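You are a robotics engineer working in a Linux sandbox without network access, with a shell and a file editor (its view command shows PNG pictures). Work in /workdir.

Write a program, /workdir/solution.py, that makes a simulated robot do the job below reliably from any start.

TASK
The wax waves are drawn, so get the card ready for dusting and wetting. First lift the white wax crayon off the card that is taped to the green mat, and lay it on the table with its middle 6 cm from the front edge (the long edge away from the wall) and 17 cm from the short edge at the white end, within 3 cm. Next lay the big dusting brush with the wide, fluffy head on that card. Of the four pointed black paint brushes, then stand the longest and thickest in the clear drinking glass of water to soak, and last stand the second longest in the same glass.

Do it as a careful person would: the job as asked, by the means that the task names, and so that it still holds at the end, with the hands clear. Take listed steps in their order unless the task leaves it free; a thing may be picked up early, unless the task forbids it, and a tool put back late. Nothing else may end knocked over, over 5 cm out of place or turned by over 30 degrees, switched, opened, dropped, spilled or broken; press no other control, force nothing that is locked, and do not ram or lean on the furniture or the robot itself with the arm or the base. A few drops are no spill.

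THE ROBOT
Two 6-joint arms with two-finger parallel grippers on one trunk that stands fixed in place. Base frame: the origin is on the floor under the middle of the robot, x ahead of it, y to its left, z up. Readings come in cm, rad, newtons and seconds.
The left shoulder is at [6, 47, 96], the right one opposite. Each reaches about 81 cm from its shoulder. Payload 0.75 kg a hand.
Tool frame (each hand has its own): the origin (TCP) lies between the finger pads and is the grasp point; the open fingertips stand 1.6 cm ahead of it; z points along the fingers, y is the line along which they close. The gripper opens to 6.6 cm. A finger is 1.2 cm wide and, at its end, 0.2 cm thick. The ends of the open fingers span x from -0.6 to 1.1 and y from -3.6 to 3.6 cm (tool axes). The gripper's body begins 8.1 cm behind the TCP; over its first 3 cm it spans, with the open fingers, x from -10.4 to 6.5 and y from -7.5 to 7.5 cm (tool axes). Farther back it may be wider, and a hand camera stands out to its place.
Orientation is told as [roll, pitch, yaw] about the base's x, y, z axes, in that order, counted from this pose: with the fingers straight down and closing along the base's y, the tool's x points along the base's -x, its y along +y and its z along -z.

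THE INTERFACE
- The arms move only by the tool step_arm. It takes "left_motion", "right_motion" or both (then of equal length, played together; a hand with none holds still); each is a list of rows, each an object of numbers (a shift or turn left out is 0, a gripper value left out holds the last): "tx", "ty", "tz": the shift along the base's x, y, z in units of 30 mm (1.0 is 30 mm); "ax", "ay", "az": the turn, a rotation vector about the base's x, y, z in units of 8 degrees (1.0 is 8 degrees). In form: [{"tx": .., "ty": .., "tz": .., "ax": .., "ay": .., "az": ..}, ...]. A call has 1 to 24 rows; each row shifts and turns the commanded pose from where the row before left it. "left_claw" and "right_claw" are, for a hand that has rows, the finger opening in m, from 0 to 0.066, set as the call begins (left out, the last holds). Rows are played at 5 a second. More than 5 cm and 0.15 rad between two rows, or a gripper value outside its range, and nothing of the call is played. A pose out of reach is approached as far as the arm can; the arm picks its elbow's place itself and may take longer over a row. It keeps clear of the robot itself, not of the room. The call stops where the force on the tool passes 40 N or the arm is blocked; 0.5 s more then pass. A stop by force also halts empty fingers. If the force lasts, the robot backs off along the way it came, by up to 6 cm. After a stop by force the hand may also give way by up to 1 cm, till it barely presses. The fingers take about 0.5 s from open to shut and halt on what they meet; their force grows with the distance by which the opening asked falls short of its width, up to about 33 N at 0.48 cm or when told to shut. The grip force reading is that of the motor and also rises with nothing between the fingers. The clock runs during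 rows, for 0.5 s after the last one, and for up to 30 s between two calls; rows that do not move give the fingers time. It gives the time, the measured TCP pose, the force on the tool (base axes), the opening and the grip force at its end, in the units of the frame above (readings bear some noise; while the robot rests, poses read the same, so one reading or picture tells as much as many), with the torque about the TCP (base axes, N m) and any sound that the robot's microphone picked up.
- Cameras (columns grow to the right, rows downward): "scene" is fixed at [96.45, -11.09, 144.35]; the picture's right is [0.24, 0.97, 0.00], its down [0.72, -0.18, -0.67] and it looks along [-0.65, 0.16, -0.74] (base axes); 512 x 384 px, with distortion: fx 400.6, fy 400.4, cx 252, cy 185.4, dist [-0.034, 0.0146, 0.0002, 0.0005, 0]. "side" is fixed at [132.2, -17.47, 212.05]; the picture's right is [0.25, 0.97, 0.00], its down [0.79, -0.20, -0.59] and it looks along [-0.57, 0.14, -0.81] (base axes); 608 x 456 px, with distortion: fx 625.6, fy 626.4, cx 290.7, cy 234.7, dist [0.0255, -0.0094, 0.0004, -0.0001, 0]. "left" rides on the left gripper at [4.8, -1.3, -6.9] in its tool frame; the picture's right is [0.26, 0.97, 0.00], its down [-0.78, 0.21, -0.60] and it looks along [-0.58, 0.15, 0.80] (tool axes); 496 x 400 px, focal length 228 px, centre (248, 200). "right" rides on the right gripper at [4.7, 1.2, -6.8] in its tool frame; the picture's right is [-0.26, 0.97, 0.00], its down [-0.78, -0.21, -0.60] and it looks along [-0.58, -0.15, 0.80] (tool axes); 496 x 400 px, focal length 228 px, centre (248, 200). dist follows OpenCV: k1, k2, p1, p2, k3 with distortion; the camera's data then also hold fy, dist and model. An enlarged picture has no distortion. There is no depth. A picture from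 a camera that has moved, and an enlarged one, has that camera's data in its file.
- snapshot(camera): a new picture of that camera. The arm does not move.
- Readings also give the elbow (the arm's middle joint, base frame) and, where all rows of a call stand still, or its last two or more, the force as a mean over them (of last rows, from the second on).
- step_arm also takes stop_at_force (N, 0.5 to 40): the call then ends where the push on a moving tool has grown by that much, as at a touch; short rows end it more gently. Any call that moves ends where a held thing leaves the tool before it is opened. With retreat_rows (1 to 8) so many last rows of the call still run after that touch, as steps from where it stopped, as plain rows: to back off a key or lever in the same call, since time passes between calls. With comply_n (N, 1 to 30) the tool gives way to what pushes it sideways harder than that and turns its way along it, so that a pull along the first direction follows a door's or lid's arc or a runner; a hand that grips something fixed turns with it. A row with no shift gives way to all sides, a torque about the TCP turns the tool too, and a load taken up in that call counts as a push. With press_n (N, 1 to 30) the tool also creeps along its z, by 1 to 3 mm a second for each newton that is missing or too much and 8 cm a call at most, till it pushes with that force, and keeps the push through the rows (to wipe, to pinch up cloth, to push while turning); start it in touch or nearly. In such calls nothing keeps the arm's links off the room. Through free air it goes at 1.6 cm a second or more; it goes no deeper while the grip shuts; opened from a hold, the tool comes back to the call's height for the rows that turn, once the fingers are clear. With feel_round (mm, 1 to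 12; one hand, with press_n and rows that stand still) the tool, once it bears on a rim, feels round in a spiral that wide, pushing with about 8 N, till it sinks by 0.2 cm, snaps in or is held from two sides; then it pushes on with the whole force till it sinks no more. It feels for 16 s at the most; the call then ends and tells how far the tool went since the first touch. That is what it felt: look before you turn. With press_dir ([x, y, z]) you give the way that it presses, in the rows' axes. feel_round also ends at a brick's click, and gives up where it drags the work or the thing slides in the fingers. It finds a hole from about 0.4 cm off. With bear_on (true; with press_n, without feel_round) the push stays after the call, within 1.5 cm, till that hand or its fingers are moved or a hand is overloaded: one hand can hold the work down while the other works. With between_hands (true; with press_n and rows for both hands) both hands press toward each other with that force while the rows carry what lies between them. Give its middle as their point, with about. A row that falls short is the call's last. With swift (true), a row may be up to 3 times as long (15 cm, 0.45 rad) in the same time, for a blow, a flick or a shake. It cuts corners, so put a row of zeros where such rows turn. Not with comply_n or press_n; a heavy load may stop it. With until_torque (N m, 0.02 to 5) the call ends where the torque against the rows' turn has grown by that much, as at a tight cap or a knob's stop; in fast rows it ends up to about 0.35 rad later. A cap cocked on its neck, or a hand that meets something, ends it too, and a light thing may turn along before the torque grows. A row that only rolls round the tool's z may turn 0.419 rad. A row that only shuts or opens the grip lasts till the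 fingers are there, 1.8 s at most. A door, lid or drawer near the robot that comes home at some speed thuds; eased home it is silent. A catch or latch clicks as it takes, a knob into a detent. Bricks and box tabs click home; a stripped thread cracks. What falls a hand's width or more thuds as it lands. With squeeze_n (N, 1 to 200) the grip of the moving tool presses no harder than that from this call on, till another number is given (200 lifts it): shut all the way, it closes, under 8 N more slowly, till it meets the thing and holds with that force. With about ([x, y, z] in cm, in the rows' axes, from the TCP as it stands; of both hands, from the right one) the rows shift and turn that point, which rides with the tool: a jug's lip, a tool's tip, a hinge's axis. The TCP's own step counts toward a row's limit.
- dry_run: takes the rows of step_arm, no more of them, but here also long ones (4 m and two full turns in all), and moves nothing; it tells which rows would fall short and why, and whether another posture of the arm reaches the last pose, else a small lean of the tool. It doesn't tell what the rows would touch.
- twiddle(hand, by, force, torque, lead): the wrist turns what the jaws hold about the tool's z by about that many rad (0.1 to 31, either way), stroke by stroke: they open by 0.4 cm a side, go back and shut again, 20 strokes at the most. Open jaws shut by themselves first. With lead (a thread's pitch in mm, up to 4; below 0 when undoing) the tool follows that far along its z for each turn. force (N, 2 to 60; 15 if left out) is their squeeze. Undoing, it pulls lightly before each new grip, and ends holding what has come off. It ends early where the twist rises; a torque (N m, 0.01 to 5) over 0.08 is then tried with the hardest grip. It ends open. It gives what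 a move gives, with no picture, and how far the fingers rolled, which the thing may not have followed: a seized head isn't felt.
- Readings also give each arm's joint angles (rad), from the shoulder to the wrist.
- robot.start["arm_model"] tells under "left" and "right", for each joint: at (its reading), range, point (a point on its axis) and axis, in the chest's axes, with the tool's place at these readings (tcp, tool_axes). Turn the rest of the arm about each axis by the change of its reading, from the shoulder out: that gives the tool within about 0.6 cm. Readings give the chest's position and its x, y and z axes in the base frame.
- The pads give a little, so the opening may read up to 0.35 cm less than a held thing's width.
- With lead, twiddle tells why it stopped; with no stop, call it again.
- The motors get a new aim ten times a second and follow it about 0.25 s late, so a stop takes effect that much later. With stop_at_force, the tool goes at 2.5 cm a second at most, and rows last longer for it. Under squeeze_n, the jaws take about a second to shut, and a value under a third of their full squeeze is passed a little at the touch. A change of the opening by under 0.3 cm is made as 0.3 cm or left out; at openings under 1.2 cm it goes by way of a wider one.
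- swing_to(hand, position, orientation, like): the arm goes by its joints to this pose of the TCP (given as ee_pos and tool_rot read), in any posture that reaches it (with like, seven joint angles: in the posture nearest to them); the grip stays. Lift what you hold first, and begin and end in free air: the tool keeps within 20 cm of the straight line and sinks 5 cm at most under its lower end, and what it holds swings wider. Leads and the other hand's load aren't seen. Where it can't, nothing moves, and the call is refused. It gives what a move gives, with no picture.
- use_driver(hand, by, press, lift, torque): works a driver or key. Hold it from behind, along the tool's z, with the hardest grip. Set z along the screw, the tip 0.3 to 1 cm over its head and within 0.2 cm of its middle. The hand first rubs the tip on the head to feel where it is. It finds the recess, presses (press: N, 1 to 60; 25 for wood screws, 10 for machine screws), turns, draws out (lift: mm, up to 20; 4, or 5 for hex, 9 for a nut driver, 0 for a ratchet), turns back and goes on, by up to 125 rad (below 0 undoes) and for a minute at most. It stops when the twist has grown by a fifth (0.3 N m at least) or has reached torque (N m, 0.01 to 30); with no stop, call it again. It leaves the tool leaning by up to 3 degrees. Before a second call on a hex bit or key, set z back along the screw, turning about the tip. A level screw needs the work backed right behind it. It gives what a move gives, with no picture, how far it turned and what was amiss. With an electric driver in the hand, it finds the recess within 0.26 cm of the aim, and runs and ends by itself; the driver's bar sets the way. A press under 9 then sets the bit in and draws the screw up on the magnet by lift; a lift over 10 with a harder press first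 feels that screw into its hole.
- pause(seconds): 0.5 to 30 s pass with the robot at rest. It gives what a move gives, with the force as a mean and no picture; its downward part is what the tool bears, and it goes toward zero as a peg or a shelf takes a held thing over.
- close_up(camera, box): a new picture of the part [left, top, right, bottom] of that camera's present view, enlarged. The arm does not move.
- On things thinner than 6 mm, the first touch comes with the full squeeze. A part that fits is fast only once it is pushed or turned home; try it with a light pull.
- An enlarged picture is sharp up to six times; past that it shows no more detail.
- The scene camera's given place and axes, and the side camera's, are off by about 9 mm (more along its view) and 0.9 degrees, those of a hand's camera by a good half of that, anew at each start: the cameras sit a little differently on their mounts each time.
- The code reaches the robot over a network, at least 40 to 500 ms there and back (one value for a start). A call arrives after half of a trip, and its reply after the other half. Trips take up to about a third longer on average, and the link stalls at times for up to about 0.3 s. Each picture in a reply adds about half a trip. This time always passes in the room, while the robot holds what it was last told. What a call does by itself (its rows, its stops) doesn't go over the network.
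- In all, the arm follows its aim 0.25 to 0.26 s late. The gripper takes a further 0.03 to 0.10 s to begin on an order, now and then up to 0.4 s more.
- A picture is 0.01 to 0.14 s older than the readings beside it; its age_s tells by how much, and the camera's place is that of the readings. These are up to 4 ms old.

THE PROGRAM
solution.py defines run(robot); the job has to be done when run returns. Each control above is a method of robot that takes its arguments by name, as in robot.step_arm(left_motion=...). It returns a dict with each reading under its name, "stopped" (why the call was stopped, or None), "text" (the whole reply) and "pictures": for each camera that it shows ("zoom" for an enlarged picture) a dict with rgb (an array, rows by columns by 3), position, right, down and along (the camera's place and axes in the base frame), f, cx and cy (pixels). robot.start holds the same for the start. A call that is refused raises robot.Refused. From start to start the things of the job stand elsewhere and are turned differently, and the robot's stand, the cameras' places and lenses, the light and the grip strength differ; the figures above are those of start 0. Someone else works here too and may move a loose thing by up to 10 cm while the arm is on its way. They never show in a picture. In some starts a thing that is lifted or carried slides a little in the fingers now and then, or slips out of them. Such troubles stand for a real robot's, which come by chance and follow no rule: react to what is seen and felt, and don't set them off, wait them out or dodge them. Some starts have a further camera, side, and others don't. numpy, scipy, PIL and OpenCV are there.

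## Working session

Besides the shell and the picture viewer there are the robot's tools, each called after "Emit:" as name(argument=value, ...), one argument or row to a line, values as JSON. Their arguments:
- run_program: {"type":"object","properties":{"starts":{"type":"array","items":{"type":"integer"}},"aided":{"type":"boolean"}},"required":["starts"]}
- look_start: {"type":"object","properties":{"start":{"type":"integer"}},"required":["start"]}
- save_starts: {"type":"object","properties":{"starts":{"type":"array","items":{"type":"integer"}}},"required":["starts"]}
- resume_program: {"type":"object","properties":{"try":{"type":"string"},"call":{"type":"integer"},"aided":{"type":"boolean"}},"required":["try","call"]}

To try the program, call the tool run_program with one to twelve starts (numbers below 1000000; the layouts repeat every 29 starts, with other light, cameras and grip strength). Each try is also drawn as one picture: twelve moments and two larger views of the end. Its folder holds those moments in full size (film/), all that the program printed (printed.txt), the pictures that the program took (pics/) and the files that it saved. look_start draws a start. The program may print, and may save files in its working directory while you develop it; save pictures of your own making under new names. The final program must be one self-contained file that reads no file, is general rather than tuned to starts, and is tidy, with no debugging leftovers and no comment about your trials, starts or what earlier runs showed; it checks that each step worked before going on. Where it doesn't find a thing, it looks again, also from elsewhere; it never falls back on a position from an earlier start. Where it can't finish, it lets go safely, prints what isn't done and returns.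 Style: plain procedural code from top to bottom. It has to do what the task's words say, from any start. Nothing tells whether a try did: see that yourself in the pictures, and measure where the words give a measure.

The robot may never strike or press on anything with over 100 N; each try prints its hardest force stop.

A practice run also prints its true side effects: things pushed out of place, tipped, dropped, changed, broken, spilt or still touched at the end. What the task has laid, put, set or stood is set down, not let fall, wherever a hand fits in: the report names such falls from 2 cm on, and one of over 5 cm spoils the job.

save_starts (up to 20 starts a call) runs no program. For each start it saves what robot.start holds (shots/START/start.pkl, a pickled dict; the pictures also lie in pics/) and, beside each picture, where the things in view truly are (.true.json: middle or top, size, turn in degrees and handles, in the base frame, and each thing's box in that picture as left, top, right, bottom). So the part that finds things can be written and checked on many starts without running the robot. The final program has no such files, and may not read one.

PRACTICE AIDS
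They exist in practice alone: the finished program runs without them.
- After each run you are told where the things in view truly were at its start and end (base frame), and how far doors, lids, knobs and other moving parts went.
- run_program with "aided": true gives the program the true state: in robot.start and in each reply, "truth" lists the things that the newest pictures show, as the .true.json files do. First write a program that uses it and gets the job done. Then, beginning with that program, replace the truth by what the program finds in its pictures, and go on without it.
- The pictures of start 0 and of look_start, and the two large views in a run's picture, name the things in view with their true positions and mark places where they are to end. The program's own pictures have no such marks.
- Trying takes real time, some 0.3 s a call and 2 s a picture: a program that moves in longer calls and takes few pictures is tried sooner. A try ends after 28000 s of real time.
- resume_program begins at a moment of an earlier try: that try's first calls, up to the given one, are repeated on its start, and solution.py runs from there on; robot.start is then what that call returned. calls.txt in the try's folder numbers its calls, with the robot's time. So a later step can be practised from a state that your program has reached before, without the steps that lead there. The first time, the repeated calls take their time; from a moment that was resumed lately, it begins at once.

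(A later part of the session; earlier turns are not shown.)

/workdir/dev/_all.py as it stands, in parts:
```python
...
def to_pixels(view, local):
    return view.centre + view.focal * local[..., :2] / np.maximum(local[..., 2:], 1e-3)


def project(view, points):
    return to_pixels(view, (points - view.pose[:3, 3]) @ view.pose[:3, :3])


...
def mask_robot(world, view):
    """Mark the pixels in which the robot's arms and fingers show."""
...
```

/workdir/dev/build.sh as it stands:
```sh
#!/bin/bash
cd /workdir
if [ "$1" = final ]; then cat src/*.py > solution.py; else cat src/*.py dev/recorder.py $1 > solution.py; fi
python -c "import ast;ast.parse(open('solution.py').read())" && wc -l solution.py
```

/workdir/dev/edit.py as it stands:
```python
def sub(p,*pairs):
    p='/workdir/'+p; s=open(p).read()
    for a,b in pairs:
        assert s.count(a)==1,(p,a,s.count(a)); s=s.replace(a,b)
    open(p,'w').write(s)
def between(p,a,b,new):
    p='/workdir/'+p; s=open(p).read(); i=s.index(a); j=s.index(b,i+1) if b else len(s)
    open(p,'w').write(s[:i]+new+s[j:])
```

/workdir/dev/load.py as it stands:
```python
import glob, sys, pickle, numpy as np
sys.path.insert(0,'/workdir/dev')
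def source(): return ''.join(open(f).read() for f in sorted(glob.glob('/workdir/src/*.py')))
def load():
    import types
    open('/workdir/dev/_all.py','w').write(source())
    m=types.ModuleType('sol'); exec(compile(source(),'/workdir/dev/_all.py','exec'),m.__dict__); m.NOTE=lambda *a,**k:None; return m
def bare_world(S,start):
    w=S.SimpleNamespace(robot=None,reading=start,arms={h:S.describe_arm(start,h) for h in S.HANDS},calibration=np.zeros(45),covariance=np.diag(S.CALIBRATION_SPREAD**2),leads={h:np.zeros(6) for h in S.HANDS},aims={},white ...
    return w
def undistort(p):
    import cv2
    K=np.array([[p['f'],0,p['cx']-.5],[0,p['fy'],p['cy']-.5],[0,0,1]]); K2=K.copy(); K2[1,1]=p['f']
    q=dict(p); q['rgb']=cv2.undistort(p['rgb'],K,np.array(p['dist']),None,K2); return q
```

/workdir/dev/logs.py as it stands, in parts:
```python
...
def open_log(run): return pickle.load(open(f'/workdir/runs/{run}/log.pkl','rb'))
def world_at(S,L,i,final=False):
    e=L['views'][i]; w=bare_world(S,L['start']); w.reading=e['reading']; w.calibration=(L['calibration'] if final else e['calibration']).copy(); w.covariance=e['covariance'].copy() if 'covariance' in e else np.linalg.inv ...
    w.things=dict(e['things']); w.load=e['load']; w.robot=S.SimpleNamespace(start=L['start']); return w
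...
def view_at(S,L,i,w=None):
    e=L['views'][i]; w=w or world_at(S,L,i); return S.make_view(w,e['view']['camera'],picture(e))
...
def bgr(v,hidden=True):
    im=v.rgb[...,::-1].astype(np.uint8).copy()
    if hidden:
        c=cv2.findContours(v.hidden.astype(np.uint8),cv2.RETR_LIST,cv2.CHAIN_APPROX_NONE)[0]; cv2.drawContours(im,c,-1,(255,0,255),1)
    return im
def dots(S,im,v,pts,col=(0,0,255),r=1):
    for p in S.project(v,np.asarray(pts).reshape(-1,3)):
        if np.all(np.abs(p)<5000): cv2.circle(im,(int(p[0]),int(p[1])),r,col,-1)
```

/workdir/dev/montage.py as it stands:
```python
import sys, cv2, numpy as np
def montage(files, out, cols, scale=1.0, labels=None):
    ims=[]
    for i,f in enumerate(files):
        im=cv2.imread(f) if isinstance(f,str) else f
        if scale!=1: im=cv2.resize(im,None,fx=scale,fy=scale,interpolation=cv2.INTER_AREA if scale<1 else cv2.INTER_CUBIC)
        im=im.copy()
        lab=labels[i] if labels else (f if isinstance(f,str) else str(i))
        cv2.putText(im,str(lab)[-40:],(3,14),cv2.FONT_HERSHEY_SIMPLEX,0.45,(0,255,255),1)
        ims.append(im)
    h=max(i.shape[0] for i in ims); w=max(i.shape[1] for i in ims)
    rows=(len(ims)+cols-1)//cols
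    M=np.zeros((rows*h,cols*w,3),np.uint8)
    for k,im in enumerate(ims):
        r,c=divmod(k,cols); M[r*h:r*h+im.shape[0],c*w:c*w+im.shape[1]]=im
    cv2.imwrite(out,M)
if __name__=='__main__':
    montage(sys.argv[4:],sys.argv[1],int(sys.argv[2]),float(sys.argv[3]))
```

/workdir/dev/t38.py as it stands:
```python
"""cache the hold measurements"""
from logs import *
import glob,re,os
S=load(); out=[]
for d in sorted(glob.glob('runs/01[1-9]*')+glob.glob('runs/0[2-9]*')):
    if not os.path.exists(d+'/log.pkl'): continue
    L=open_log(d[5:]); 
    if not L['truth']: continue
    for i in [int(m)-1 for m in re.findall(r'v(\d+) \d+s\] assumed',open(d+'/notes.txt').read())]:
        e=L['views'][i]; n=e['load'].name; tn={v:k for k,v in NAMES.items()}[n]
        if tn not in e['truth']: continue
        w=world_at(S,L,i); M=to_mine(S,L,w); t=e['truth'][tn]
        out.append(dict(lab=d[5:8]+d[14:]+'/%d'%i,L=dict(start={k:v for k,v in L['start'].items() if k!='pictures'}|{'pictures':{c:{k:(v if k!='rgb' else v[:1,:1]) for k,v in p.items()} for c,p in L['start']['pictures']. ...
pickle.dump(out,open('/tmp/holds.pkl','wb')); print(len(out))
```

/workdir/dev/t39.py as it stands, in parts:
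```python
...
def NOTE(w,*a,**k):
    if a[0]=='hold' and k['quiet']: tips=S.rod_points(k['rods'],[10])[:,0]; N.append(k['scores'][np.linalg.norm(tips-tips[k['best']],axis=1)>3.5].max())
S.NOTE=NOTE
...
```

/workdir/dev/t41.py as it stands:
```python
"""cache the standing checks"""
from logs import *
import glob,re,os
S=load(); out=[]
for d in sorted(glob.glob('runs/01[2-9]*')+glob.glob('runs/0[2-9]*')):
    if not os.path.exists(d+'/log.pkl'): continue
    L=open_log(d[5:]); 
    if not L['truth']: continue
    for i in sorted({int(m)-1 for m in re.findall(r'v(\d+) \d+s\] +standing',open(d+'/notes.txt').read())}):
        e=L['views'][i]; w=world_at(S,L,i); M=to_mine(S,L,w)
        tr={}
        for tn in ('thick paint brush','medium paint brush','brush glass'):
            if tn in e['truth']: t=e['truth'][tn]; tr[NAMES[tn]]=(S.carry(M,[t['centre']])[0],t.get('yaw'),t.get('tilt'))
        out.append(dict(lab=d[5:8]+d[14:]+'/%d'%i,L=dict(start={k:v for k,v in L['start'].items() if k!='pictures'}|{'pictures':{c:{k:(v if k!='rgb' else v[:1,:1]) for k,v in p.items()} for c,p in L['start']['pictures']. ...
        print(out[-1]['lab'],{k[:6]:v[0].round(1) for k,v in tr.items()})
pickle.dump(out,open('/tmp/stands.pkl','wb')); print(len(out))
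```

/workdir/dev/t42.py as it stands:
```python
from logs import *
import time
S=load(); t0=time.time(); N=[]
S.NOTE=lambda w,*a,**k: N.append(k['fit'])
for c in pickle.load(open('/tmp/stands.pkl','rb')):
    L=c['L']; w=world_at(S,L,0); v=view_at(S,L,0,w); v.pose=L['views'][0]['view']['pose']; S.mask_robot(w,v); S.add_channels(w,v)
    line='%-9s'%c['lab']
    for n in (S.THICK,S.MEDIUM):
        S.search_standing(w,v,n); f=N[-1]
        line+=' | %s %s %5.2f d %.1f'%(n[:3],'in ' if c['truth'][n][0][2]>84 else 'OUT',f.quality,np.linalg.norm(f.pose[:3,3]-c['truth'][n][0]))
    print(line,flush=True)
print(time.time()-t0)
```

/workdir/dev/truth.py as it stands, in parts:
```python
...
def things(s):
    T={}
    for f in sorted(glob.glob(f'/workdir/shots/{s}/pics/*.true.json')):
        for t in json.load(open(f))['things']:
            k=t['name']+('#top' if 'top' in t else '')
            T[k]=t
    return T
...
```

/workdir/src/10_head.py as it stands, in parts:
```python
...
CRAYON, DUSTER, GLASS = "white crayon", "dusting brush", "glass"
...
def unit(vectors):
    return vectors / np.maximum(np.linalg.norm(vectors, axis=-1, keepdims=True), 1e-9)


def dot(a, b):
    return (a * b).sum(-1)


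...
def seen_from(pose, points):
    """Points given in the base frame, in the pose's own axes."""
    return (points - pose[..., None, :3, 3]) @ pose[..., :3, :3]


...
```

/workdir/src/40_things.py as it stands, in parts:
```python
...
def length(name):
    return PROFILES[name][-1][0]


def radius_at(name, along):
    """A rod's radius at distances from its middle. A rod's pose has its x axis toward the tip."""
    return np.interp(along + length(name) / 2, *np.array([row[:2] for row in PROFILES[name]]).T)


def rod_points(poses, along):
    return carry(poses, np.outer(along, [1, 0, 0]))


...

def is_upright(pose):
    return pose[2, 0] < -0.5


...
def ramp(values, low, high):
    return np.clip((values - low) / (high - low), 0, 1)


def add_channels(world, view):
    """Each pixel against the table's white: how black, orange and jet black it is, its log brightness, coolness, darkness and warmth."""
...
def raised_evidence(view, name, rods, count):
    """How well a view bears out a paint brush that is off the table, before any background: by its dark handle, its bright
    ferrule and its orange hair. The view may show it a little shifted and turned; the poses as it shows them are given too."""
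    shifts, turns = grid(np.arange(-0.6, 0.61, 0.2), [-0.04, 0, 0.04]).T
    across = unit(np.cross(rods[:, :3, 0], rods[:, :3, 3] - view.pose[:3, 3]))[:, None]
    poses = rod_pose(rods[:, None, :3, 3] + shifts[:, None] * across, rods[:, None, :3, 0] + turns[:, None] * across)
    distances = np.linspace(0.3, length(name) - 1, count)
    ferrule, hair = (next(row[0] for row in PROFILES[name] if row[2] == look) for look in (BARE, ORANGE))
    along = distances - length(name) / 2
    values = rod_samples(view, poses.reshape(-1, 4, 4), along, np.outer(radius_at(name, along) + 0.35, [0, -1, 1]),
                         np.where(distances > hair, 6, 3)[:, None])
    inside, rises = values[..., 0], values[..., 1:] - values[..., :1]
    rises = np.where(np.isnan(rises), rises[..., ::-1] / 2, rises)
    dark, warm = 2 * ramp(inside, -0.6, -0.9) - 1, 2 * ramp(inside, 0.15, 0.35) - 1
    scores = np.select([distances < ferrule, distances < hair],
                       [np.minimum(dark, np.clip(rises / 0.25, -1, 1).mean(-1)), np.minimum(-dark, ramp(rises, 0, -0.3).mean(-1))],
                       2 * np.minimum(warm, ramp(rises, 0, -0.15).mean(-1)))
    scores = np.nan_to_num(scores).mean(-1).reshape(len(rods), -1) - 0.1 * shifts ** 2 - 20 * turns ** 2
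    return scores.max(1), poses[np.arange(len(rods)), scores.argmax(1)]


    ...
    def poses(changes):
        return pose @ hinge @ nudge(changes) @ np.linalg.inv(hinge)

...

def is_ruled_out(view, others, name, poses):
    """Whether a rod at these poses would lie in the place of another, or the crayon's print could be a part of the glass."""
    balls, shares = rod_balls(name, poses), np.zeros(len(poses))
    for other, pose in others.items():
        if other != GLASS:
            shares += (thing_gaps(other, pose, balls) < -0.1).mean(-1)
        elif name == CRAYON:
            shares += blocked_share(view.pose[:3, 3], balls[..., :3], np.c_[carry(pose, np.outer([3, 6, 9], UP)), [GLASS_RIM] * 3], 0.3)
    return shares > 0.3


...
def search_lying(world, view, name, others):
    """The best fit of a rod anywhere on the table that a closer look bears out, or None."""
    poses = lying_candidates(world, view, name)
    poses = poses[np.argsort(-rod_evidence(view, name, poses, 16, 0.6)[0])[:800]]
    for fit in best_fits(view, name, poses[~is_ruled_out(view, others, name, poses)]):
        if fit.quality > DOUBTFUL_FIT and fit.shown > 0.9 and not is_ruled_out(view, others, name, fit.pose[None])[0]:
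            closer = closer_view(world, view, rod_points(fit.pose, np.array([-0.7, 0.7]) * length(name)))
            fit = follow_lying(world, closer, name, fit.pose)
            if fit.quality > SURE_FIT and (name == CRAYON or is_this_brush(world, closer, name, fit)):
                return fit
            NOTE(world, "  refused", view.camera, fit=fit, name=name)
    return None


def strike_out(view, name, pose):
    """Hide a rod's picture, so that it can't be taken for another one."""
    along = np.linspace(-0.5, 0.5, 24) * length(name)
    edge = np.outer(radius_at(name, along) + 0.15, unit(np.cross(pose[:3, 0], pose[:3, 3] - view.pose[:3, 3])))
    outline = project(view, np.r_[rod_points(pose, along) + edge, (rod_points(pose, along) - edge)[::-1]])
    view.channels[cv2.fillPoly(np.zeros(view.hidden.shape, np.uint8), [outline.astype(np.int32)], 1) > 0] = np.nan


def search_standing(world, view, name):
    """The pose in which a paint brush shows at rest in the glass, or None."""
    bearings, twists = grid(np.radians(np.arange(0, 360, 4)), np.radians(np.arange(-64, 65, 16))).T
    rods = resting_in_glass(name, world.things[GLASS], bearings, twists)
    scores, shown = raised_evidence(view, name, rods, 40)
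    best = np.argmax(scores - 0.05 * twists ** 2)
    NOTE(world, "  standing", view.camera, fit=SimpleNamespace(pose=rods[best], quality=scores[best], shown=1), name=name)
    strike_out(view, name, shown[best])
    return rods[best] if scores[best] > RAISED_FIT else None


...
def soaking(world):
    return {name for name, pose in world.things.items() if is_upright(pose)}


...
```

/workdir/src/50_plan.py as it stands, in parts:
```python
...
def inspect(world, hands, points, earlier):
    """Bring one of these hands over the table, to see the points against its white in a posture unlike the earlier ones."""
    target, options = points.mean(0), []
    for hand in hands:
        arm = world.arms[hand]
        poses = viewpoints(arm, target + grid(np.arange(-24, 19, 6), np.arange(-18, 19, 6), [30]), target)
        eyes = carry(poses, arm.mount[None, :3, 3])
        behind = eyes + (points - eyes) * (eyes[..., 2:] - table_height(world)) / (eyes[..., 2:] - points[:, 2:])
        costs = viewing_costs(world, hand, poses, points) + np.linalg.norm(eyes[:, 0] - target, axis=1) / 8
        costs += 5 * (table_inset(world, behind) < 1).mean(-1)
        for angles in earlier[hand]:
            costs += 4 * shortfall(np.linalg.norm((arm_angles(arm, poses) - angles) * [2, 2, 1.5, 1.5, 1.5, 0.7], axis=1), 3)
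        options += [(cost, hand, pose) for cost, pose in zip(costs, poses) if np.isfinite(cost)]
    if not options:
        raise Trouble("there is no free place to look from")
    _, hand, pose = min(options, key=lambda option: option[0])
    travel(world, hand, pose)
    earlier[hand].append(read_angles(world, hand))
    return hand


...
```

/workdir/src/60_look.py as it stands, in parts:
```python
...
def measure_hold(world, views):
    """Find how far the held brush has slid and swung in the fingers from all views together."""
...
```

View /workdir/runs/020_start24/film.png

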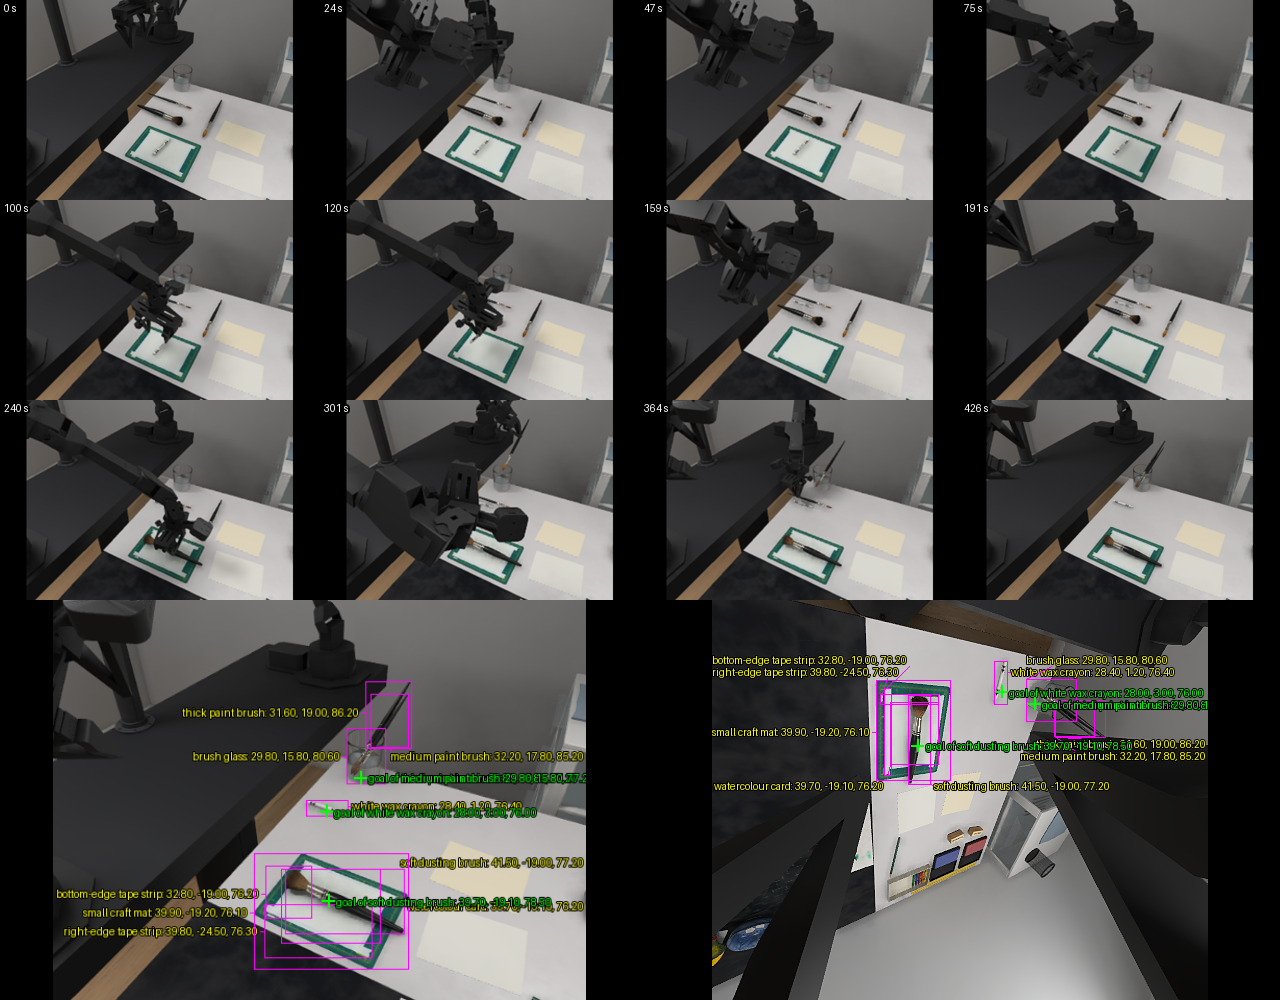

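```bash
cd /workdir && cat > dev/t43.py <<'EOF'
from logs import *
S=load(); ims=[];labs=[]
for a in sys.argv[1:]:
    run,i=a.split('/'); i=int(i); L=open_log(run); e=L['views'][i]; w=world_at(S,L,i); v=view_at(S,L,i,w); v.pose=e['view']['pose']; im=bgr(v,False)
    p=S.project(v,w.things['glass'][:3,3]+[0,0,10]).astype(int); im=cv2.copyMakeBorder(im,80,80,80,80,0)[p[1]:p[1]+160,p[0]:p[0]+160]
    ims.append(cv2.resize(im,None,fx=2.5,fy=2.5,interpolation=cv2.INTER_CUBIC)); labs.append(a)
montage(ims,'dev/m1.png',3,1,labs)
EOF
export OPENBLAS_NUM_THREADS=1; python dev/t43.py 020_start25/56 020_start25/75 020_start25/79 020_start24/86 012_start0/52 020_start26/75
```

```text
(no output)
```

View /workdir/dev/m1.png

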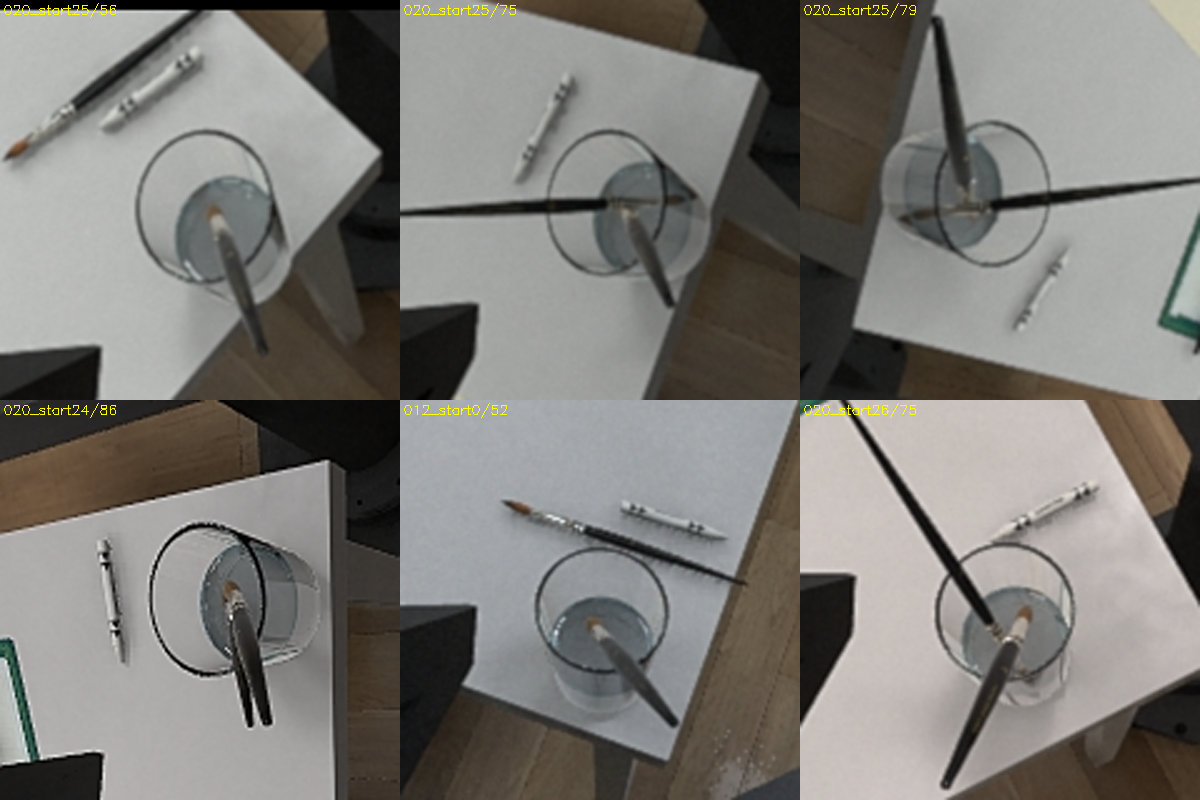

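```bash
cd /workdir && export OPENBLAS_NUM_THREADS=1; python dev/t41.py >/dev/null; python dev/t38.py; python dev/t42.py > dev/o1.txt & python dev/t39.py > dev/o3.txt; wait; python - <<'EOF'
import sys; sys.path.insert(0,'dev')
from edit import *
sub('src/40_things.py',('ramp(inside, -0.6, -0.9)','ramp(inside, -0.45, -0.75)'))
EOF
python dev/t42.py > dev/o2.txt & python dev/t39.py > dev/o31.txt; wait; paste dev/o1.txt <(cut -c10- dev/o2.txt); paste <(sed 's/ ass.*fit//' dev/o3.txt) <(sed 's/.*fit//' dev/o31.txt) | tail -62
```

```text
57
0120/49   | lon in   0.35 d 0.4 | sec OUT -0.00 d 15.9	 | lon in   0.44 d 0.4 | sec OUT -0.00 d 15.9
0120/52   | lon in   0.16 d 0.1 | sec OUT -0.00 d 15.8	 | lon in   0.39 d 0.1 | sec OUT -0.00 d 15.8
0120/55   | lon in   0.33 d 0.3 | sec OUT -0.00 d 16.0	 | lon in   0.45 d 0.3 | sec OUT  0.49 d 16.3
0120/58   | lon in   0.29 d 0.1 | sec OUT -0.00 d 15.7	 | lon in   0.50 d 0.7 | sec OUT -0.00 d 15.8
0120/71   | lon in   0.47 d 0.1 | sec in   0.65 d 0.4	 | lon in   0.48 d 0.1 | sec in   0.65 d 0.4
0121/60   | lon in   0.63 d 0.3 | sec OUT -0.00 d 12.5	 | lon in   0.62 d 0.3 | sec OUT -0.00 d 12.5
0121/67   | lon in   0.63 d 0.3 | sec OUT -0.00 d 16.6	 | lon in   0.63 d 0.3 | sec OUT -0.00 d 16.6
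0121/74   | lon in   0.60 d 0.3 | sec OUT -0.00 d 16.6	 | lon in   0.60 d 0.3 | sec OUT -0.00 d 16.6
0121/86   | lon in   0.47 d 0.4 | sec in   0.55 d 0.2	 | lon in   0.47 d 0.4 | sec in   0.55 d 0.2
0123/43   | lon in   0.71 d 0.3 | sec OUT -0.00 d 14.4	 | lon in   0.71 d 0.3 | sec OUT -0.00 d 14.4
0123/54   | lon in   0.61 d 0.2 | sec in   0.67 d 0.2	 | lon in   0.61 d 0.2 | sec in   0.67 d 0.2
0124/42   | lon in   0.66 d 0.3 | sec OUT -0.00 d 19.3	 | lon in   0.66 d 0.3 | sec OUT -0.00 d 19.3
0124/53   | lon in   0.57 d 0.4 | sec in   0.65 d 0.9	 | lon in   0.57 d 0.4 | sec in   0.64 d 0.7
0157/57   | lon in   0.69 d 0.2 | sec OUT -0.00 d 17.4	 | lon in   0.69 d 0.2 | sec OUT -0.00 d 17.4
0157/81   | lon in   0.70 d 0.1 | sec in   0.72 d 0.3	 | lon in   0.70 d 0.1 | sec in   0.72 d 0.5
01610/56  | lon in   0.53 d 0.5 | sec OUT  0.00 d 17.0	 | lon in   0.52 d 0.5 | sec OUT  0.00 d 17.0
01610/75  | lon in   0.57 d 0.7 | sec in   0.56 d 0.7	 | lon in   0.57 d 0.7 | sec in   0.54 d 0.7
0166/62   | lon in   0.59 d 0.3 | sec OUT -0.00 d 16.7	 | lon in   0.60 d 0.2 | sec OUT -0.00 d 16.7
0166/81   | lon in   0.55 d 0.2 | sec in   0.48 d 0.4	 | lon in   0.58 d 0.2 | sec in   0.46 d 0.4
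0168/56   | lon in   0.76 d 0.3 | sec OUT -0.00 d 14.8	 | lon in   0.75 d 0.3 | sec OUT -0.00 d 14.8
0168/75   | lon in   0.77 d 0.3 | sec in   0.60 d 0.5	 | lon in   0.77 d 0.3 | sec in   0.60 d 0.5
0169/56   | lon in   0.44 d 0.1 | sec OUT -0.00 d 18.3	 | lon in   0.47 d 0.6 | sec OUT -0.00 d 18.3
0169/75   | lon in   0.54 d 0.6 | sec in   0.51 d 0.2	 | lon in   0.52 d 0.6 | sec in   0.50 d 0.2
01711/56  | lon in   0.66 d 0.3 | sec OUT -0.00 d 18.2	 | lon in   0.67 d 0.3 | sec OUT -0.00 d 18.2
01711/75  | lon in   0.54 d 0.3 | sec in   0.58 d 0.1	 | lon in   0.52 d 0.3 | sec in   0.58 d 0.1
01712/58  | lon in   0.60 d 0.2 | sec OUT -0.00 d 17.9	 | lon in   0.58 d 0.2 | sec OUT -0.00 d 17.9
01712/77  | lon in   0.47 d 0.3 | sec in   0.44 d 0.3	 | lon in   0.46 d 0.3 | sec in   0.41 d 0.3
01713/61  | lon in   0.58 d 0.8 | sec OUT -0.00 d 18.8	 | lon in   0.59 d 0.8 | sec OUT -0.00 d 18.8
01713/80  | lon in   0.43 d 0.8 | sec in   0.58 d 1.4	 | lon in   0.45 d 0.8 | sec in   0.58 d 1.4
01714/62  | lon in   0.61 d 0.2 | sec OUT -0.00 d 13.2	 | lon in   0.58 d 0.6 | sec OUT -0.00 d 13.2
01714/81  | lon in   0.48 d 0.2 | sec in   0.53 d 0.2	 | lon in   0.48 d 0.2 | sec in   0.53 d 0.2
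01815/64  | lon in   0.62 d 0.6 | sec OUT -0.00 d 18.3	 | lon in   0.62 d 0.6 | sec OUT -0.00 d 18.3
01815/83  | lon in   0.51 d 0.4 | sec in   0.58 d 0.4	 | lon in   0.49 d 0.4 | sec in   0.58 d 0.4
01815/86  | lon in   0.43 d 0.1 | sec in   0.72 d 0.1	 | lon in   0.43 d 0.1 | sec in   0.71 d 0.1
01815/89  | lon in   0.01 d 0.1 | sec in   0.23 d 0.5	 | lon in   0.24 d 0.1 | sec in   0.45 d 0.1
01815/92  | lon in   0.50 d 1.0 | sec in   0.39 d 0.1	 | lon in   0.48 d 1.0 | sec in   0.44 d 0.1
01815/95  | lon in   0.56 d 0.6 | sec in   0.62 d 1.3	 | lon in   0.56 d 0.6 | sec in   0.62 d 1.3
01816/64  | lon in   0.62 d 0.3 | sec OUT -0.00 d 15.3	 | lon in   0.62 d 0.3 | sec OUT -0.00 d 15.3
01816/83  | lon in   0.45 d 0.4 | sec in   0.48 d 0.3	 | lon in   0.45 d 0.4 | sec in   0.51 d 0.3
01817/56  | lon in   0.74 d 0.3 | sec OUT -0.00 d 16.5	 | lon in   0.74 d 0.3 | sec OUT -0.00 d 16.5
01817/75  | lon in   0.55 d 0.2 | sec in   0.50 d 0.2	 | lon in   0.56 d 0.2 | sec in   0.48 d 0.2
01818/73  | lon in   0.67 d 0.1 | sec OUT -0.00 d 13.7	 | lon in   0.68 d 0.1 | sec OUT -0.00 d 13.6
01818/92  | lon in   0.50 d 0.0 | sec in   0.53 d 0.1	 | lon in   0.49 d 0.4 | sec in   0.53 d 0.1
01919/64  | lon in   0.55 d 0.3 | sec OUT -0.00 d 17.7	 | lon in   0.56 d 0.6 | sec OUT -0.00 d 17.9
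01919/88  | lon in   0.57 d 0.3 | sec OUT  0.23 d 8.3	 | lon in   0.56 d 0.3 | sec OUT  0.17 d 8.3
01920/72  | lon in   0.47 d 0.6 | sec OUT -0.00 d 17.9	 | lon in   0.45 d 0.6 | sec OUT  0.03 d 18.2
01920/91  | lon in   0.48 d 0.8 | sec in   0.57 d 0.6	 | lon in   0.47 d 0.8 | sec in   0.55 d 0.6
01921/62  | lon in   0.61 d 0.3 | sec OUT -0.00 d 20.1	 | lon in   0.61 d 0.4 | sec OUT -0.00 d 20.1
01921/81  | lon in   0.55 d 0.2 | sec in   0.41 d 0.9	 | lon in   0.56 d 0.2 | sec in   0.40 d 0.9
01923/56  | lon in   0.65 d 0.6 | sec OUT -0.00 d 16.0	 | lon in   0.66 d 0.6 | sec OUT -0.00 d 16.0
01923/75  | lon in   0.58 d 0.1 | sec in   0.66 d 0.5	 | lon in   0.59 d 0.2 | sec in   0.62 d 0.5
02019/62  | lon in   0.50 d 0.5 | sec OUT -0.00 d 17.9	 | lon in   0.51 d 0.5 | sec OUT -0.00 d 17.9
02019/81  | lon in   0.46 d 0.3 | sec in   0.49 d 0.4	 | lon in   0.46 d 0.3 | sec in   0.49 d 0.4
02024/67  | lon in   0.52 d 0.3 | sec OUT -0.00 d 16.8	 | lon in   0.52 d 0.3 | sec OUT -0.00 d 16.8
02024/86  | lon in   0.44 d 0.6 | sec in   0.34 d 0.4	 | lon in   0.43 d 0.6 | sec in   0.37 d 1.8
02025/56  | lon in   0.33 d 0.3 | sec OUT -0.00 d 20.3	 | lon in   0.42 d 0.5 | sec OUT  0.03 d 20.3
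02025/75  | lon in   0.28 d 0.4 | sec in   0.42 d 0.4	 | lon in   0.37 d 0.5 | sec in   0.43 d 0.4
02025/79  | lon in   0.41 d 0.2 | sec in   0.39 d 0.2	 | lon in   0.41 d 0.6 | sec in   0.40 d 0.2
02026/56  | lon in   0.57 d 0.7 | sec OUT -0.00 d 17.4	 | lon in   0.59 d 0.7 | sec OUT -0.00 d 17.4
02026/75  | lon in   0.67 d 0.2 | sec in   0.48 d 0.1	 | lon in   0.67 d 0.2 | sec in   0.53 d 0.9
27.495265007019043	77809143Traceback (most recent call last):
  File "/workdir/dev/t39.py", line 14, in <module>
    line+=' ass %s'%err(h0).round(1); q=S.measure_hold(w,vs); h1=w.load.hold; line+=' fit %s %.2f false %.2f |'%(err(h1).round(1),q,N[-1]); E.append(np.r_[err(h0),err(h1)])
                                                                                    ~~~~~~~~~~~~~~~~~~~~~~~~~~~^~~~~~~~~~~~~~~~~~~~~~~~~~~
TypeError: must be real number, not NoneType
Traceback (most recent call last):
  File "/workdir/dev/t39.py", line 14, in <module>
    line+=' ass %s'%err(h0).round(1); q=S.measure_hold(w,vs); h1=w.load.hold; line+=' fit %s %.2f false %.2f |'%(err(h1).round(1),q,N[-1]); E.append(np.r_[err(h0),err(h1)])
                                                                                    ~~~~~~~~~~~~~~~~~~~~~~~~~~~^~~~~~~~~~~~~~~~~~~~~~~~~~~
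TypeError: must be real number, not NoneType
```

```bash
cd /workdir && export OPENBLAS_NUM_THREADS=1; python - <<'EOF'
import sys; sys.path.insert(0,'dev')
from edit import *
between('src/40_things.py','def strike_out','def search_standing','''def strike_out(view, name, pose):
    """Hide a rod's picture, so that it can't be taken for another one."""
    along, struck = np.linspace(-0.55, 0.5, 80) * length(name), np.zeros(view.hidden.shape, np.uint8)
    for centre, radius in zip(seen_from(view.pose, rod_points(pose, along)), radius_at(name, along) + 0.15):
        cv2.circle(struck, to_pixels(view, centre).astype(int).tolist(), round(view.focal * radius / centre[2]), 1, -1)
    view.channels[struck > 0] = np.nan


''')
sub('src/40_things.py',('''def is_ruled_out(view, others, name, poses):
    """Whether a rod at these poses would lie in the place of another, or the crayon's print could be a part of the glass."""''','''def is_ruled_out(world, view, others, name, poses):
    """Whether a rod at these poses would lie in the place of another, or might be the glass or what stands in it."""'''),
('        elif name == CRAYON:\n            shares','        elif name == CRAYON or name in soaking(world):\n            shares'),
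('~is_ruled_out(view,','~is_ruled_out(world, view,'),('not is_ruled_out(view,','not is_ruled_out(world, view,'))
sub('dev/t39.py',("    if a[0]=='hold' and k['quiet']","    if a[0]=='hold' and not k['quiet']: Q.append(a[3])\n    if a[0]=='hold' and k['quiet']"),("N=[]","N=[]; Q=[]"),("q=S.measure_hold(w,vs); h1","S.measure_hold(w,vs); q=Q[-1]; h1"))
EOF
python dev/t42.py > dev/o2.txt & python dev/t39.py > dev/o31.txt; wait; awk '($4=="in" && $5<0.42) || ($10=="in" && $11<0.42) || ($10=="OUT" && $11>0.05)' dev/o2.txt; cat dev/o31.txt
```

```text
0120/52   | lon in   0.39 d 0.1 | sec OUT -0.00 d 15.8
0120/55   | lon in   0.45 d 0.3 | sec OUT  0.53 d 16.3
0168/56   | lon in   0.75 d 0.3 | sec OUT  0.08 d 15.0
01712/77  | lon in   0.46 d 0.3 | sec in   0.40 d 0.2
01815/89  | lon in   0.24 d 0.1 | sec in   0.44 d 0.1
01919/88  | lon in   0.56 d 0.3 | sec OUT  0.19 d 8.3
01920/72  | lon in   0.45 d 0.6 | sec OUT  0.06 d 18.1
02024/86  | lon in   0.43 d 0.6 | sec in   0.39 d 1.8
02025/75  | lon in   0.37 d 0.5 | sec in   0.43 d 0.4
02025/79  | lon in   0.41 d 0.6 | sec in   0.40 d 0.2
0110/36 ass [0.7 0.2 0.1] fit [-0.1  0.2  0.1] 0.98 false -0.03 | 0.6 0.2 0.0
0112/34 ass [0.  0.4 0.7] fit [0.  0.3 0.5] 1.79 false 0.19 | 0.3 0.3 0.0
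0112/44 ass [ 0.4  0.1 -0.6] fit [-0.1  0.1 -0.9] 1.22 false 0.39 | 0.1 0.2 0.0
0120/45 ass [1.4 0.2 0.6] fit [-0.1  0.3  0. ] 0.90 false 0.01 | 0.2 0.4 0.0
0120/67 ass [0.5 0.1 0.4] fit [0.3 0.1 0. ] 0.92 false 0.19 | 0.3 0.6 0.0
0121/56 ass [-0.3  0.2 -0.3] fit [ 0.4  0.3 -0.8] 1.27 false -0.07 | 0.2 0.2 0.1
0121/82 ass [0.2 0.1 0.2] fit [ 0.4  0.1 -1.4] 0.62 false 0.14 | 0.5 0.6 0.0
0123/39 ass [ 5.   0.  -0.7] fit [0.  0.1 0.1] 1.17 false -0.49 | 0.3 0.2 0.0
0123/50 ass [ 0.1  0.2 -0.1] fit [0.1 0.1 1.8] 0.80 false -0.31 | 0.6 0.3 0.0
0124/38 ass [ 0.2  0.4 -0.1] fit [ 0.4  0.4 -0.1] 1.39 false -0.13 | 1.3 1.1 0.1
0124/49 ass [-0.6  0.4 -0.5] fit [ 0.6  0.3 -0.5] 1.37 false 0.10 | 0.6 0.3 0.0
0157/47 ass [0.1 0.2 0.2] fit [0.1 0.1 0.1] 1.04 false -0.09 | 0.1 0.8 0.0
0157/66 ass [ 0.3  1.3 53.6] fit [ 0.3  0.2 -0.2] 1.34 false 0.56 | 0.6 0.5 0.0
0157/71 ass [0.4 0.3 5.9] fit [ 0.1  0.1 -0.2] 1.24 false 0.28 | 0.2 0.2 0.0
01610/46 ass [ 0.5  0.2 -1.1] fit [ 0.   0.2 -0.7] 1.46 false -0.05 | 0.6 0.4 0.0
01610/65 ass [0.2 0.1 0.2] fit [0.4 0.  2.2] 1.03 false 0.64 | 0.5 0.8 0.0
0166/52 ass [-0.4  0.3 -0.3] fit [0.1 0.2 0.2] 0.98 false 0.30 | 0.2 0.0 0.0
0166/71 ass [-0.6  0.  -0. ] fit [-0.1  0.  -0. ] 1.15 false -0.03 | 0.5 0.3 0.2
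0168/46 ass [ 0.7  0.2 -0. ] fit [ 0.2  0.2 -0.1] 1.32 false 0.36 | 0.2 0.8 0.0
0168/65 ass [ 0.2  0.1 -0.5] fit [-0.   0.1 -0.5] 1.52 false 0.24 | 0.3 0.3 0.0
0169/46 ass [-0.3  0.4  1.7] fit [-0.3  0.5  1.3] 1.29 false -0.20 | 0.6 0.5 0.0
0169/65 ass [ 0.5  0.2 -0.1] fit [ 0.2  0.2 -0.1] 0.63 false -0.13 | 0.4 0.1 0.0
01711/46 ass [-0.2  0.2  0.3] fit [0.1 0.2 0.4] 1.43 false 0.16 | 0.3 0.3 0.0
01711/65 ass [-0.4  0.  -0.1] fit [-0.1  0.  -0.3] 1.10 false 0.51 | 0.5 0.3 0.0
01712/48 ass [-0.2  0.2  0.4] fit [-0.2  0.3  0.1] 1.24 false -0.11 | 0.3 0.2 0.0
01712/67 ass [ 0.3  0.3 -0.2] fit [ 0.1  0.3 -0.2] 0.51 false 0.15 | 0.4 0.3 0.0
01713/46 ass [-1.3  0.4 -0. ] fit [ 0.7  0.4 -0.1] 1.38 false -0.12 | 0.6 0.2 0.0
01713/51 ass [-0.1  0.2  0.6] fit [0.2 0.2 0.4] 1.84 false 0.24 | 0.3 0.3 0.0
01713/70 ass [-0.5  0.2 -0.4] fit [0.3 0.2 0.2] 1.55 false 0.22 | 0.3 0.8 0.0
01714/47 ass [-0.5  0.2 -0.2] fit [ 0.3  0.2 -0.2] 1.32 false 0.09 | 0.4 0.2 0.0
01714/52 ass [-0.   0.2  0.2] fit [ 0.2  0.2 -0.2] 1.55 false 0.30 | 0.3 0.4 0.0
01714/71 ass [-0.1  0.3  1.3] fit [0.1 0.4 0.8] 1.13 false 0.14 | 0.2 0.3 0.0
01815/54 ass [-0.2  0.2  0.3] fit [0.3 0.2 0.3] 0.82 false -0.33 | 0.2 0.6 0.4
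01815/73 ass [-0.1  0.2  0.1] fit [-0.1  0.1 -2.3] 0.45 false -0.36 | 0.1 0.6 0.0
01816/54 ass [0.  0.1 0.1] fit [ 0.3  0.2 -1.7] 0.70 false -0.27 | 0.4 1.0 1.3
01816/73 ass [0.2 0.4 0.1] fit [-0.   0.2 -2. ] 0.93 false 0.40 | 0.2 0.4 0.0
01817/46 ass [-0.6  0.2 -0.3] fit [ 0.7  0.2 -0.3] 1.34 false 0.46 | 0.4 1.1 0.0
01817/65 ass [0.  0.2 0.1] fit [ 0.   0.2 -0.4] 1.18 false 0.72 | 0.1 0.1 0.0
01818/63 ass [-0.9  0.2 -0.1] fit [ 0.3  0.4 -1.6] 1.11 false -0.01 | 0.7 0.2 0.0
01818/82 ass [-0.1  0.2 -0.2] fit [ 0.1  0.2 -1.4] 1.20 false 0.55 | 0.1 0.8 0.0
01919/54 ass [ 0.2  0.5 -1. ] fit [ 0.2  0.5 -1.1] 1.56 false 0.24 | 0.2 0.2 0.3
01919/73 ass [ 0.1  0.3 -0.5] fit [0.1 0.3 0.3] 1.11 false 0.68 | 0.3 0.5 0.0
01919/78 ass [  1.    1.4 -71.8] fit [0.2 0.1 2.2] 1.04 false 0.51 | 0.5 0.4 1.0
01920/62 ass [-0.3  0.1  1.3] fit [-0.   0.4 -0.6] 1.68 false 0.02 | 0.7 0.8 0.0
01920/81 ass [-0.2  0.2  0.1] fit [-0.2  0.3  0.3] 1.60 false 0.44 | 1.0 0.5 0.0
01921/52 ass [ 0.   0.2 -0.2] fit [ 0.8  0.2 -0.2] 1.51 false 0.08 | 0.6 0.3 0.0
01921/71 ass [-0.3  0.1 -0.5] fit [-0.   0.  -1.4] 0.98 false 0.39 | 0.2 0.3 0.0
01923/46 ass [-0.3  0.1  0.5] fit [0.2 0.1 0.5] 0.90 false -0.33 | 0.3 0.5 0.0
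01923/65 ass [ 0.3  0.3 -0.6] fit [ 0.3  0.3 -1.3] 1.28 false 0.59 | 0.2 0.1 0.0
02019/52 ass [ 0.3  0.4 -0.2] fit [ 0.6  0.5 -0.4] 1.72 false 0.23 | 0.3 0.5 0.0
02019/71 ass [ 0.3  0.4 -0.5] fit [0.3 0.4 0.1] 1.07 false 0.71 | 0.3 0.1 0.0
02024/55 ass [-0.1  0.4  0.2] fit [-0.1  0.4  0.2] 1.74 false 0.11 | 0.3 0.2 0.0
02024/76 ass [-0.3  0.2  0.1] fit [-0.   0.3  0.1] 1.70 false 0.39 | 0.2 0.4 0.0
02025/46 ass [0.1 0.3 0.8] fit [-0.1  0.5  0.1] 0.97 false 0.16 | 0.3 0.1 0.0
02025/65 ass [-0.3  0.2 -0.1] fit [-0.   0.2 -0. ] 1.11 false 0.31 | 0.3 0.1 0.5
02026/46 ass [-0.3  0.1  1. ] fit [-0.   0.1  0.8] 1.55 false 0.10 | 0.5 0.5 0.7
02026/65 ass [-0.2  0.3 -0.2] fit [ 0.1  0.2 -0.5] 0.78 false -0.12 | 0.1 0.1 0.0
[[0.27 0.21 0.27 0.15 0.2  0.35]
 [0.69 0.41 1.2  0.43 0.4  1.64]] 61.68698239326477
```

```bash
cd /workdir && export OPENBLAS_NUM_THREADS=1; sed -i 's/ramp(inside, -0.45, -0.75)/ramp(inside, -0.5, -0.82)/' src/40_things.py; cat > dev/t44.py <<'EOF'
from logs import *
S=load(); ims=[];labs=[]; N=[]
S.NOTE=lambda w,*a,**k: N.append(k['fit'])
C={c['lab']:c for c in pickle.load(open('/tmp/stands.pkl','rb'))}
for lab in sys.argv[1:]:
    L=C[lab]['L']; w=world_at(S,L,0); v=view_at(S,L,0,w); v.pose=L['views'][0]['view']['pose']; S.mask_robot(w,v); S.add_channels(w,v); im=bgr(v,False)
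    for n,col in ((S.THICK,(0,0,255)),(S.MEDIUM,(0,255,0))):
        S.search_standing(w,v,n)
        if n==S.THICK: im[np.isnan(v.channels[...,0]),0]=255
        dots(S,im,v,S.rod_points(N[-1].pose,np.linspace(-.5,.5,6)*S.length(n)),col,0)
    p=S.project(v,w.things['glass'][:3,3]+[0,0,10]).astype(int); im=cv2.copyMakeBorder(im,60,60,60,60,0)[p[1]:p[1]+120,p[0]:p[0]+120]
    ims.append(cv2.resize(im,None,fx=4,fy=4,interpolation=cv2.INTER_NEAREST)); labs.append(lab+' %.2f %.2f'%(N[-2].quality,N[-1].quality))
montage(ims,'dev/m1.png',3,1,labs)
EOF
python dev/t44.py 0120/55 01919/88 02024/86
```

```text
(no output)
```

View /workdir/dev/m1.png

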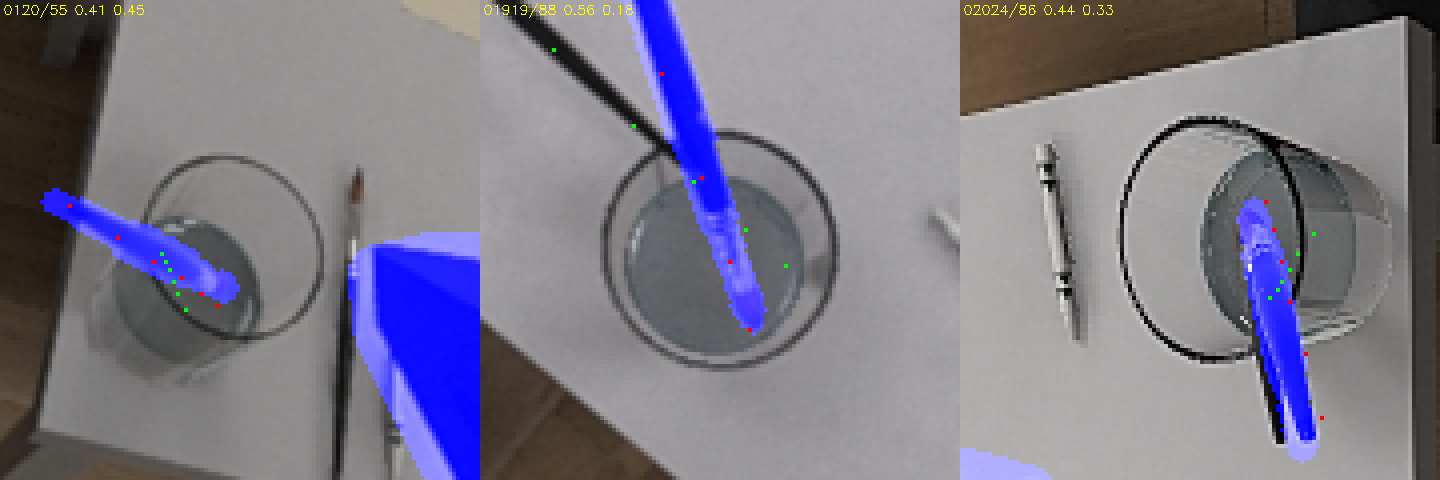

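```bash
cd /workdir && export OPENBLAS_NUM_THREADS=1; python - <<'EOF'
import sys; sys.path.insert(0,'dev')
from edit import *
sub('src/40_things.py',('''    scores, shown = raised_evidence(view, name, rods, 40)
    best''','''    scores, shown = raised_evidence(view, name, rods, 40)
    scores *= ramp(np.abs(dot(rods[:, :3, 0], unit(rods[:, :3, 3] - view.pose[:3, 3]))), 0.975, 0.94)  # end-on, any dark spot would fit
    best'''))
EOF
python dev/t42.py > dev/o2.txt & python dev/t39.py > dev/o31.txt; wait; awk '($4=="in" && $5<0.42) || ($10=="in" && $11<0.42) || ($10=="OUT" && $11>0.05) || ($4=="in" && $7>1.2) || ($10=="in" && $13>1.2)' dev/o2.txt; sed 's/ ass.*fit//' dev/o31.txt | awk '{for(i=1;i<=NF;i++) if($i=="false" && ($(i-1)-$(i+1)<0.5 || $(i-1)<0.6)) print}'; tail -2 dev/o31.txt
```

```text
0120/49   | lon in   0.34 d 0.4 | sec OUT -0.00 d 15.9
0120/52   | lon in   0.20 d 0.4 | sec OUT -0.00 d 15.8
0120/55   | lon in   0.26 d 0.1 | sec OUT  0.02 d 16.0
0120/58   | lon in   0.34 d 0.4 | sec OUT -0.00 d 15.7
0168/56   | lon in   0.74 d 0.3 | sec OUT  0.08 d 15.0
01712/77  | lon in   0.47 d 0.3 | sec in   0.41 d 0.2
01713/80  | lon in   0.45 d 0.8 | sec in   0.52 d 1.6
01815/89  | lon in   0.03 d 0.1 | sec in   0.09 d 0.7
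01815/95  | lon in   0.56 d 0.6 | sec in   0.22 d 0.9
01919/88  | lon in   0.56 d 0.3 | sec OUT  0.18 d 8.3
01920/91  | lon in   0.39 d 0.5 | sec in   0.62 d 0.8
01921/81  | lon in   0.56 d 0.2 | sec in   0.41 d 0.9
02024/86  | lon in   0.32 d 0.4 | sec in   0.19 d 0.3
02025/56  | lon in   0.25 d 0.1 | sec OUT -0.00 d 20.3
02025/75  | lon in   0.13 d 6.7 | sec in   0.24 d 5.7
02025/79  | lon in   0.37 d 0.1 | sec in   0.41 d 0.2
0121/82 [ 0.4  0.1 -1.4] 0.52 false 0.10 | 0.5 0.6 0.0
01610/65 [0.4 0.  2.2] 1.04 false 0.62 | 0.4 0.8 0.0
0169/65 [-0.   0.2 -0.1] 0.52 false -0.14 | 0.5 0.5 0.0
01712/67 [0.1 0.3 1.5] 0.53 false 0.12 | 0.1 0.1 0.0
01815/73 [-0.1  0.1 -2.3] 0.45 false -0.40 | 0.1 0.9 0.0
01817/65 [ 0.   0.1 -1. ] 1.10 false 0.61 | 0.7 0.3 0.0
01919/73 [0.1 0.3 0.3] 1.11 false 0.63 | 0.3 0.5 0.0
02019/71 [0.3 0.4 0.1] 1.09 false 0.65 | 0.3 0.1 0.0
[[0.27 0.21 0.27 0.13 0.2  0.35]
 [0.69 0.41 1.2  0.53 0.39 1.73]] 68.32756853103638
```

```bash
cd /workdir && export OPENBLAS_NUM_THREADS=1; python - <<'EOF'
import sys; sys.path.insert(0,'dev')
from edit import *
sub('src/40_things.py',('''    scores *= ramp(np.abs(dot(rods[:, :3, 0], unit(rods[:, :3, 3] - view.pose[:3, 3]))), 0.975, 0.94)  # end-on, any dark spot would fit
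''','''    scores[end_on(view.pose[:3, 3], rods) > 0.975] = 0  # any dark spot would fit these
'''),('''def is_upright(pose):''','''def end_on(eyes, poses):
    """The cosine of the angle between a rod and the line of sight to it."""
    return np.abs(dot(poses[..., :3, 0], unit(poses[..., :3, 3] - eyes)))


def is_upright(pose):'''))
sub('src/50_plan.py',('''        for angles in earlier[hand]:
''','''        for name in soaking(world):
            costs += 4 * ramp(end_on(eyes[:, 0], world.things[name]), 0.85, 0.97)
        for angles in earlier[hand]:
'''))
sub('dev/t42.py',("d %.1f'%(","d %.1f c%.3f'%("),("[n][0]))","[n][0]),S.end_on(v.pose[:3,3],f.pose))"))
EOF
python dev/t42.py > dev/o2.txt;  awk '($4=="in" && $5<0.42) || ($11=="in" && $12<0.42) || ($11=="OUT" && $12>0.05) || ($4=="in" && $7>1.2) || ($11=="in" && $14>1.2)' dev/o2.txt; dev/build.sh
```

```text
0120/52   | lon in   0.35 d 0.1 c0.960 | sec OUT -0.00 d 15.8 c0.959
0120/55   | lon in   0.41 d 0.3 c0.961 | sec OUT  0.02 d 16.1 c0.945
0168/56   | lon in   0.74 d 0.3 c0.663 | sec OUT  0.08 d 15.0 c0.688
01712/77  | lon in   0.47 d 0.3 c0.564 | sec in   0.41 d 0.2 c0.790
01815/89  | lon in   0.20 d 0.1 c0.970 | sec in   0.37 d 0.5 c0.968
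01815/95  | lon in   0.56 d 0.6 c0.753 | sec in   0.22 d 0.9 c0.758
01919/88  | lon in   0.56 d 0.3 c0.648 | sec OUT  0.18 d 8.3 c0.754
01921/81  | lon in   0.56 d 0.2 c0.728 | sec in   0.41 d 0.9 c0.719
02024/86  | lon in   0.44 d 0.6 c0.958 | sec in   0.31 d 0.4 c0.970
02025/56  | lon in   0.39 d 0.3 c0.955 | sec OUT  0.00 d 20.3 c0.950
02025/75  | lon in   0.32 d 0.4 c0.975 | sec in   0.43 d 0.4 c0.366
02025/79  | lon in   0.41 d 0.6 c0.950 | sec in   0.40 d 0.2 c0.321
1673 solution.py
```

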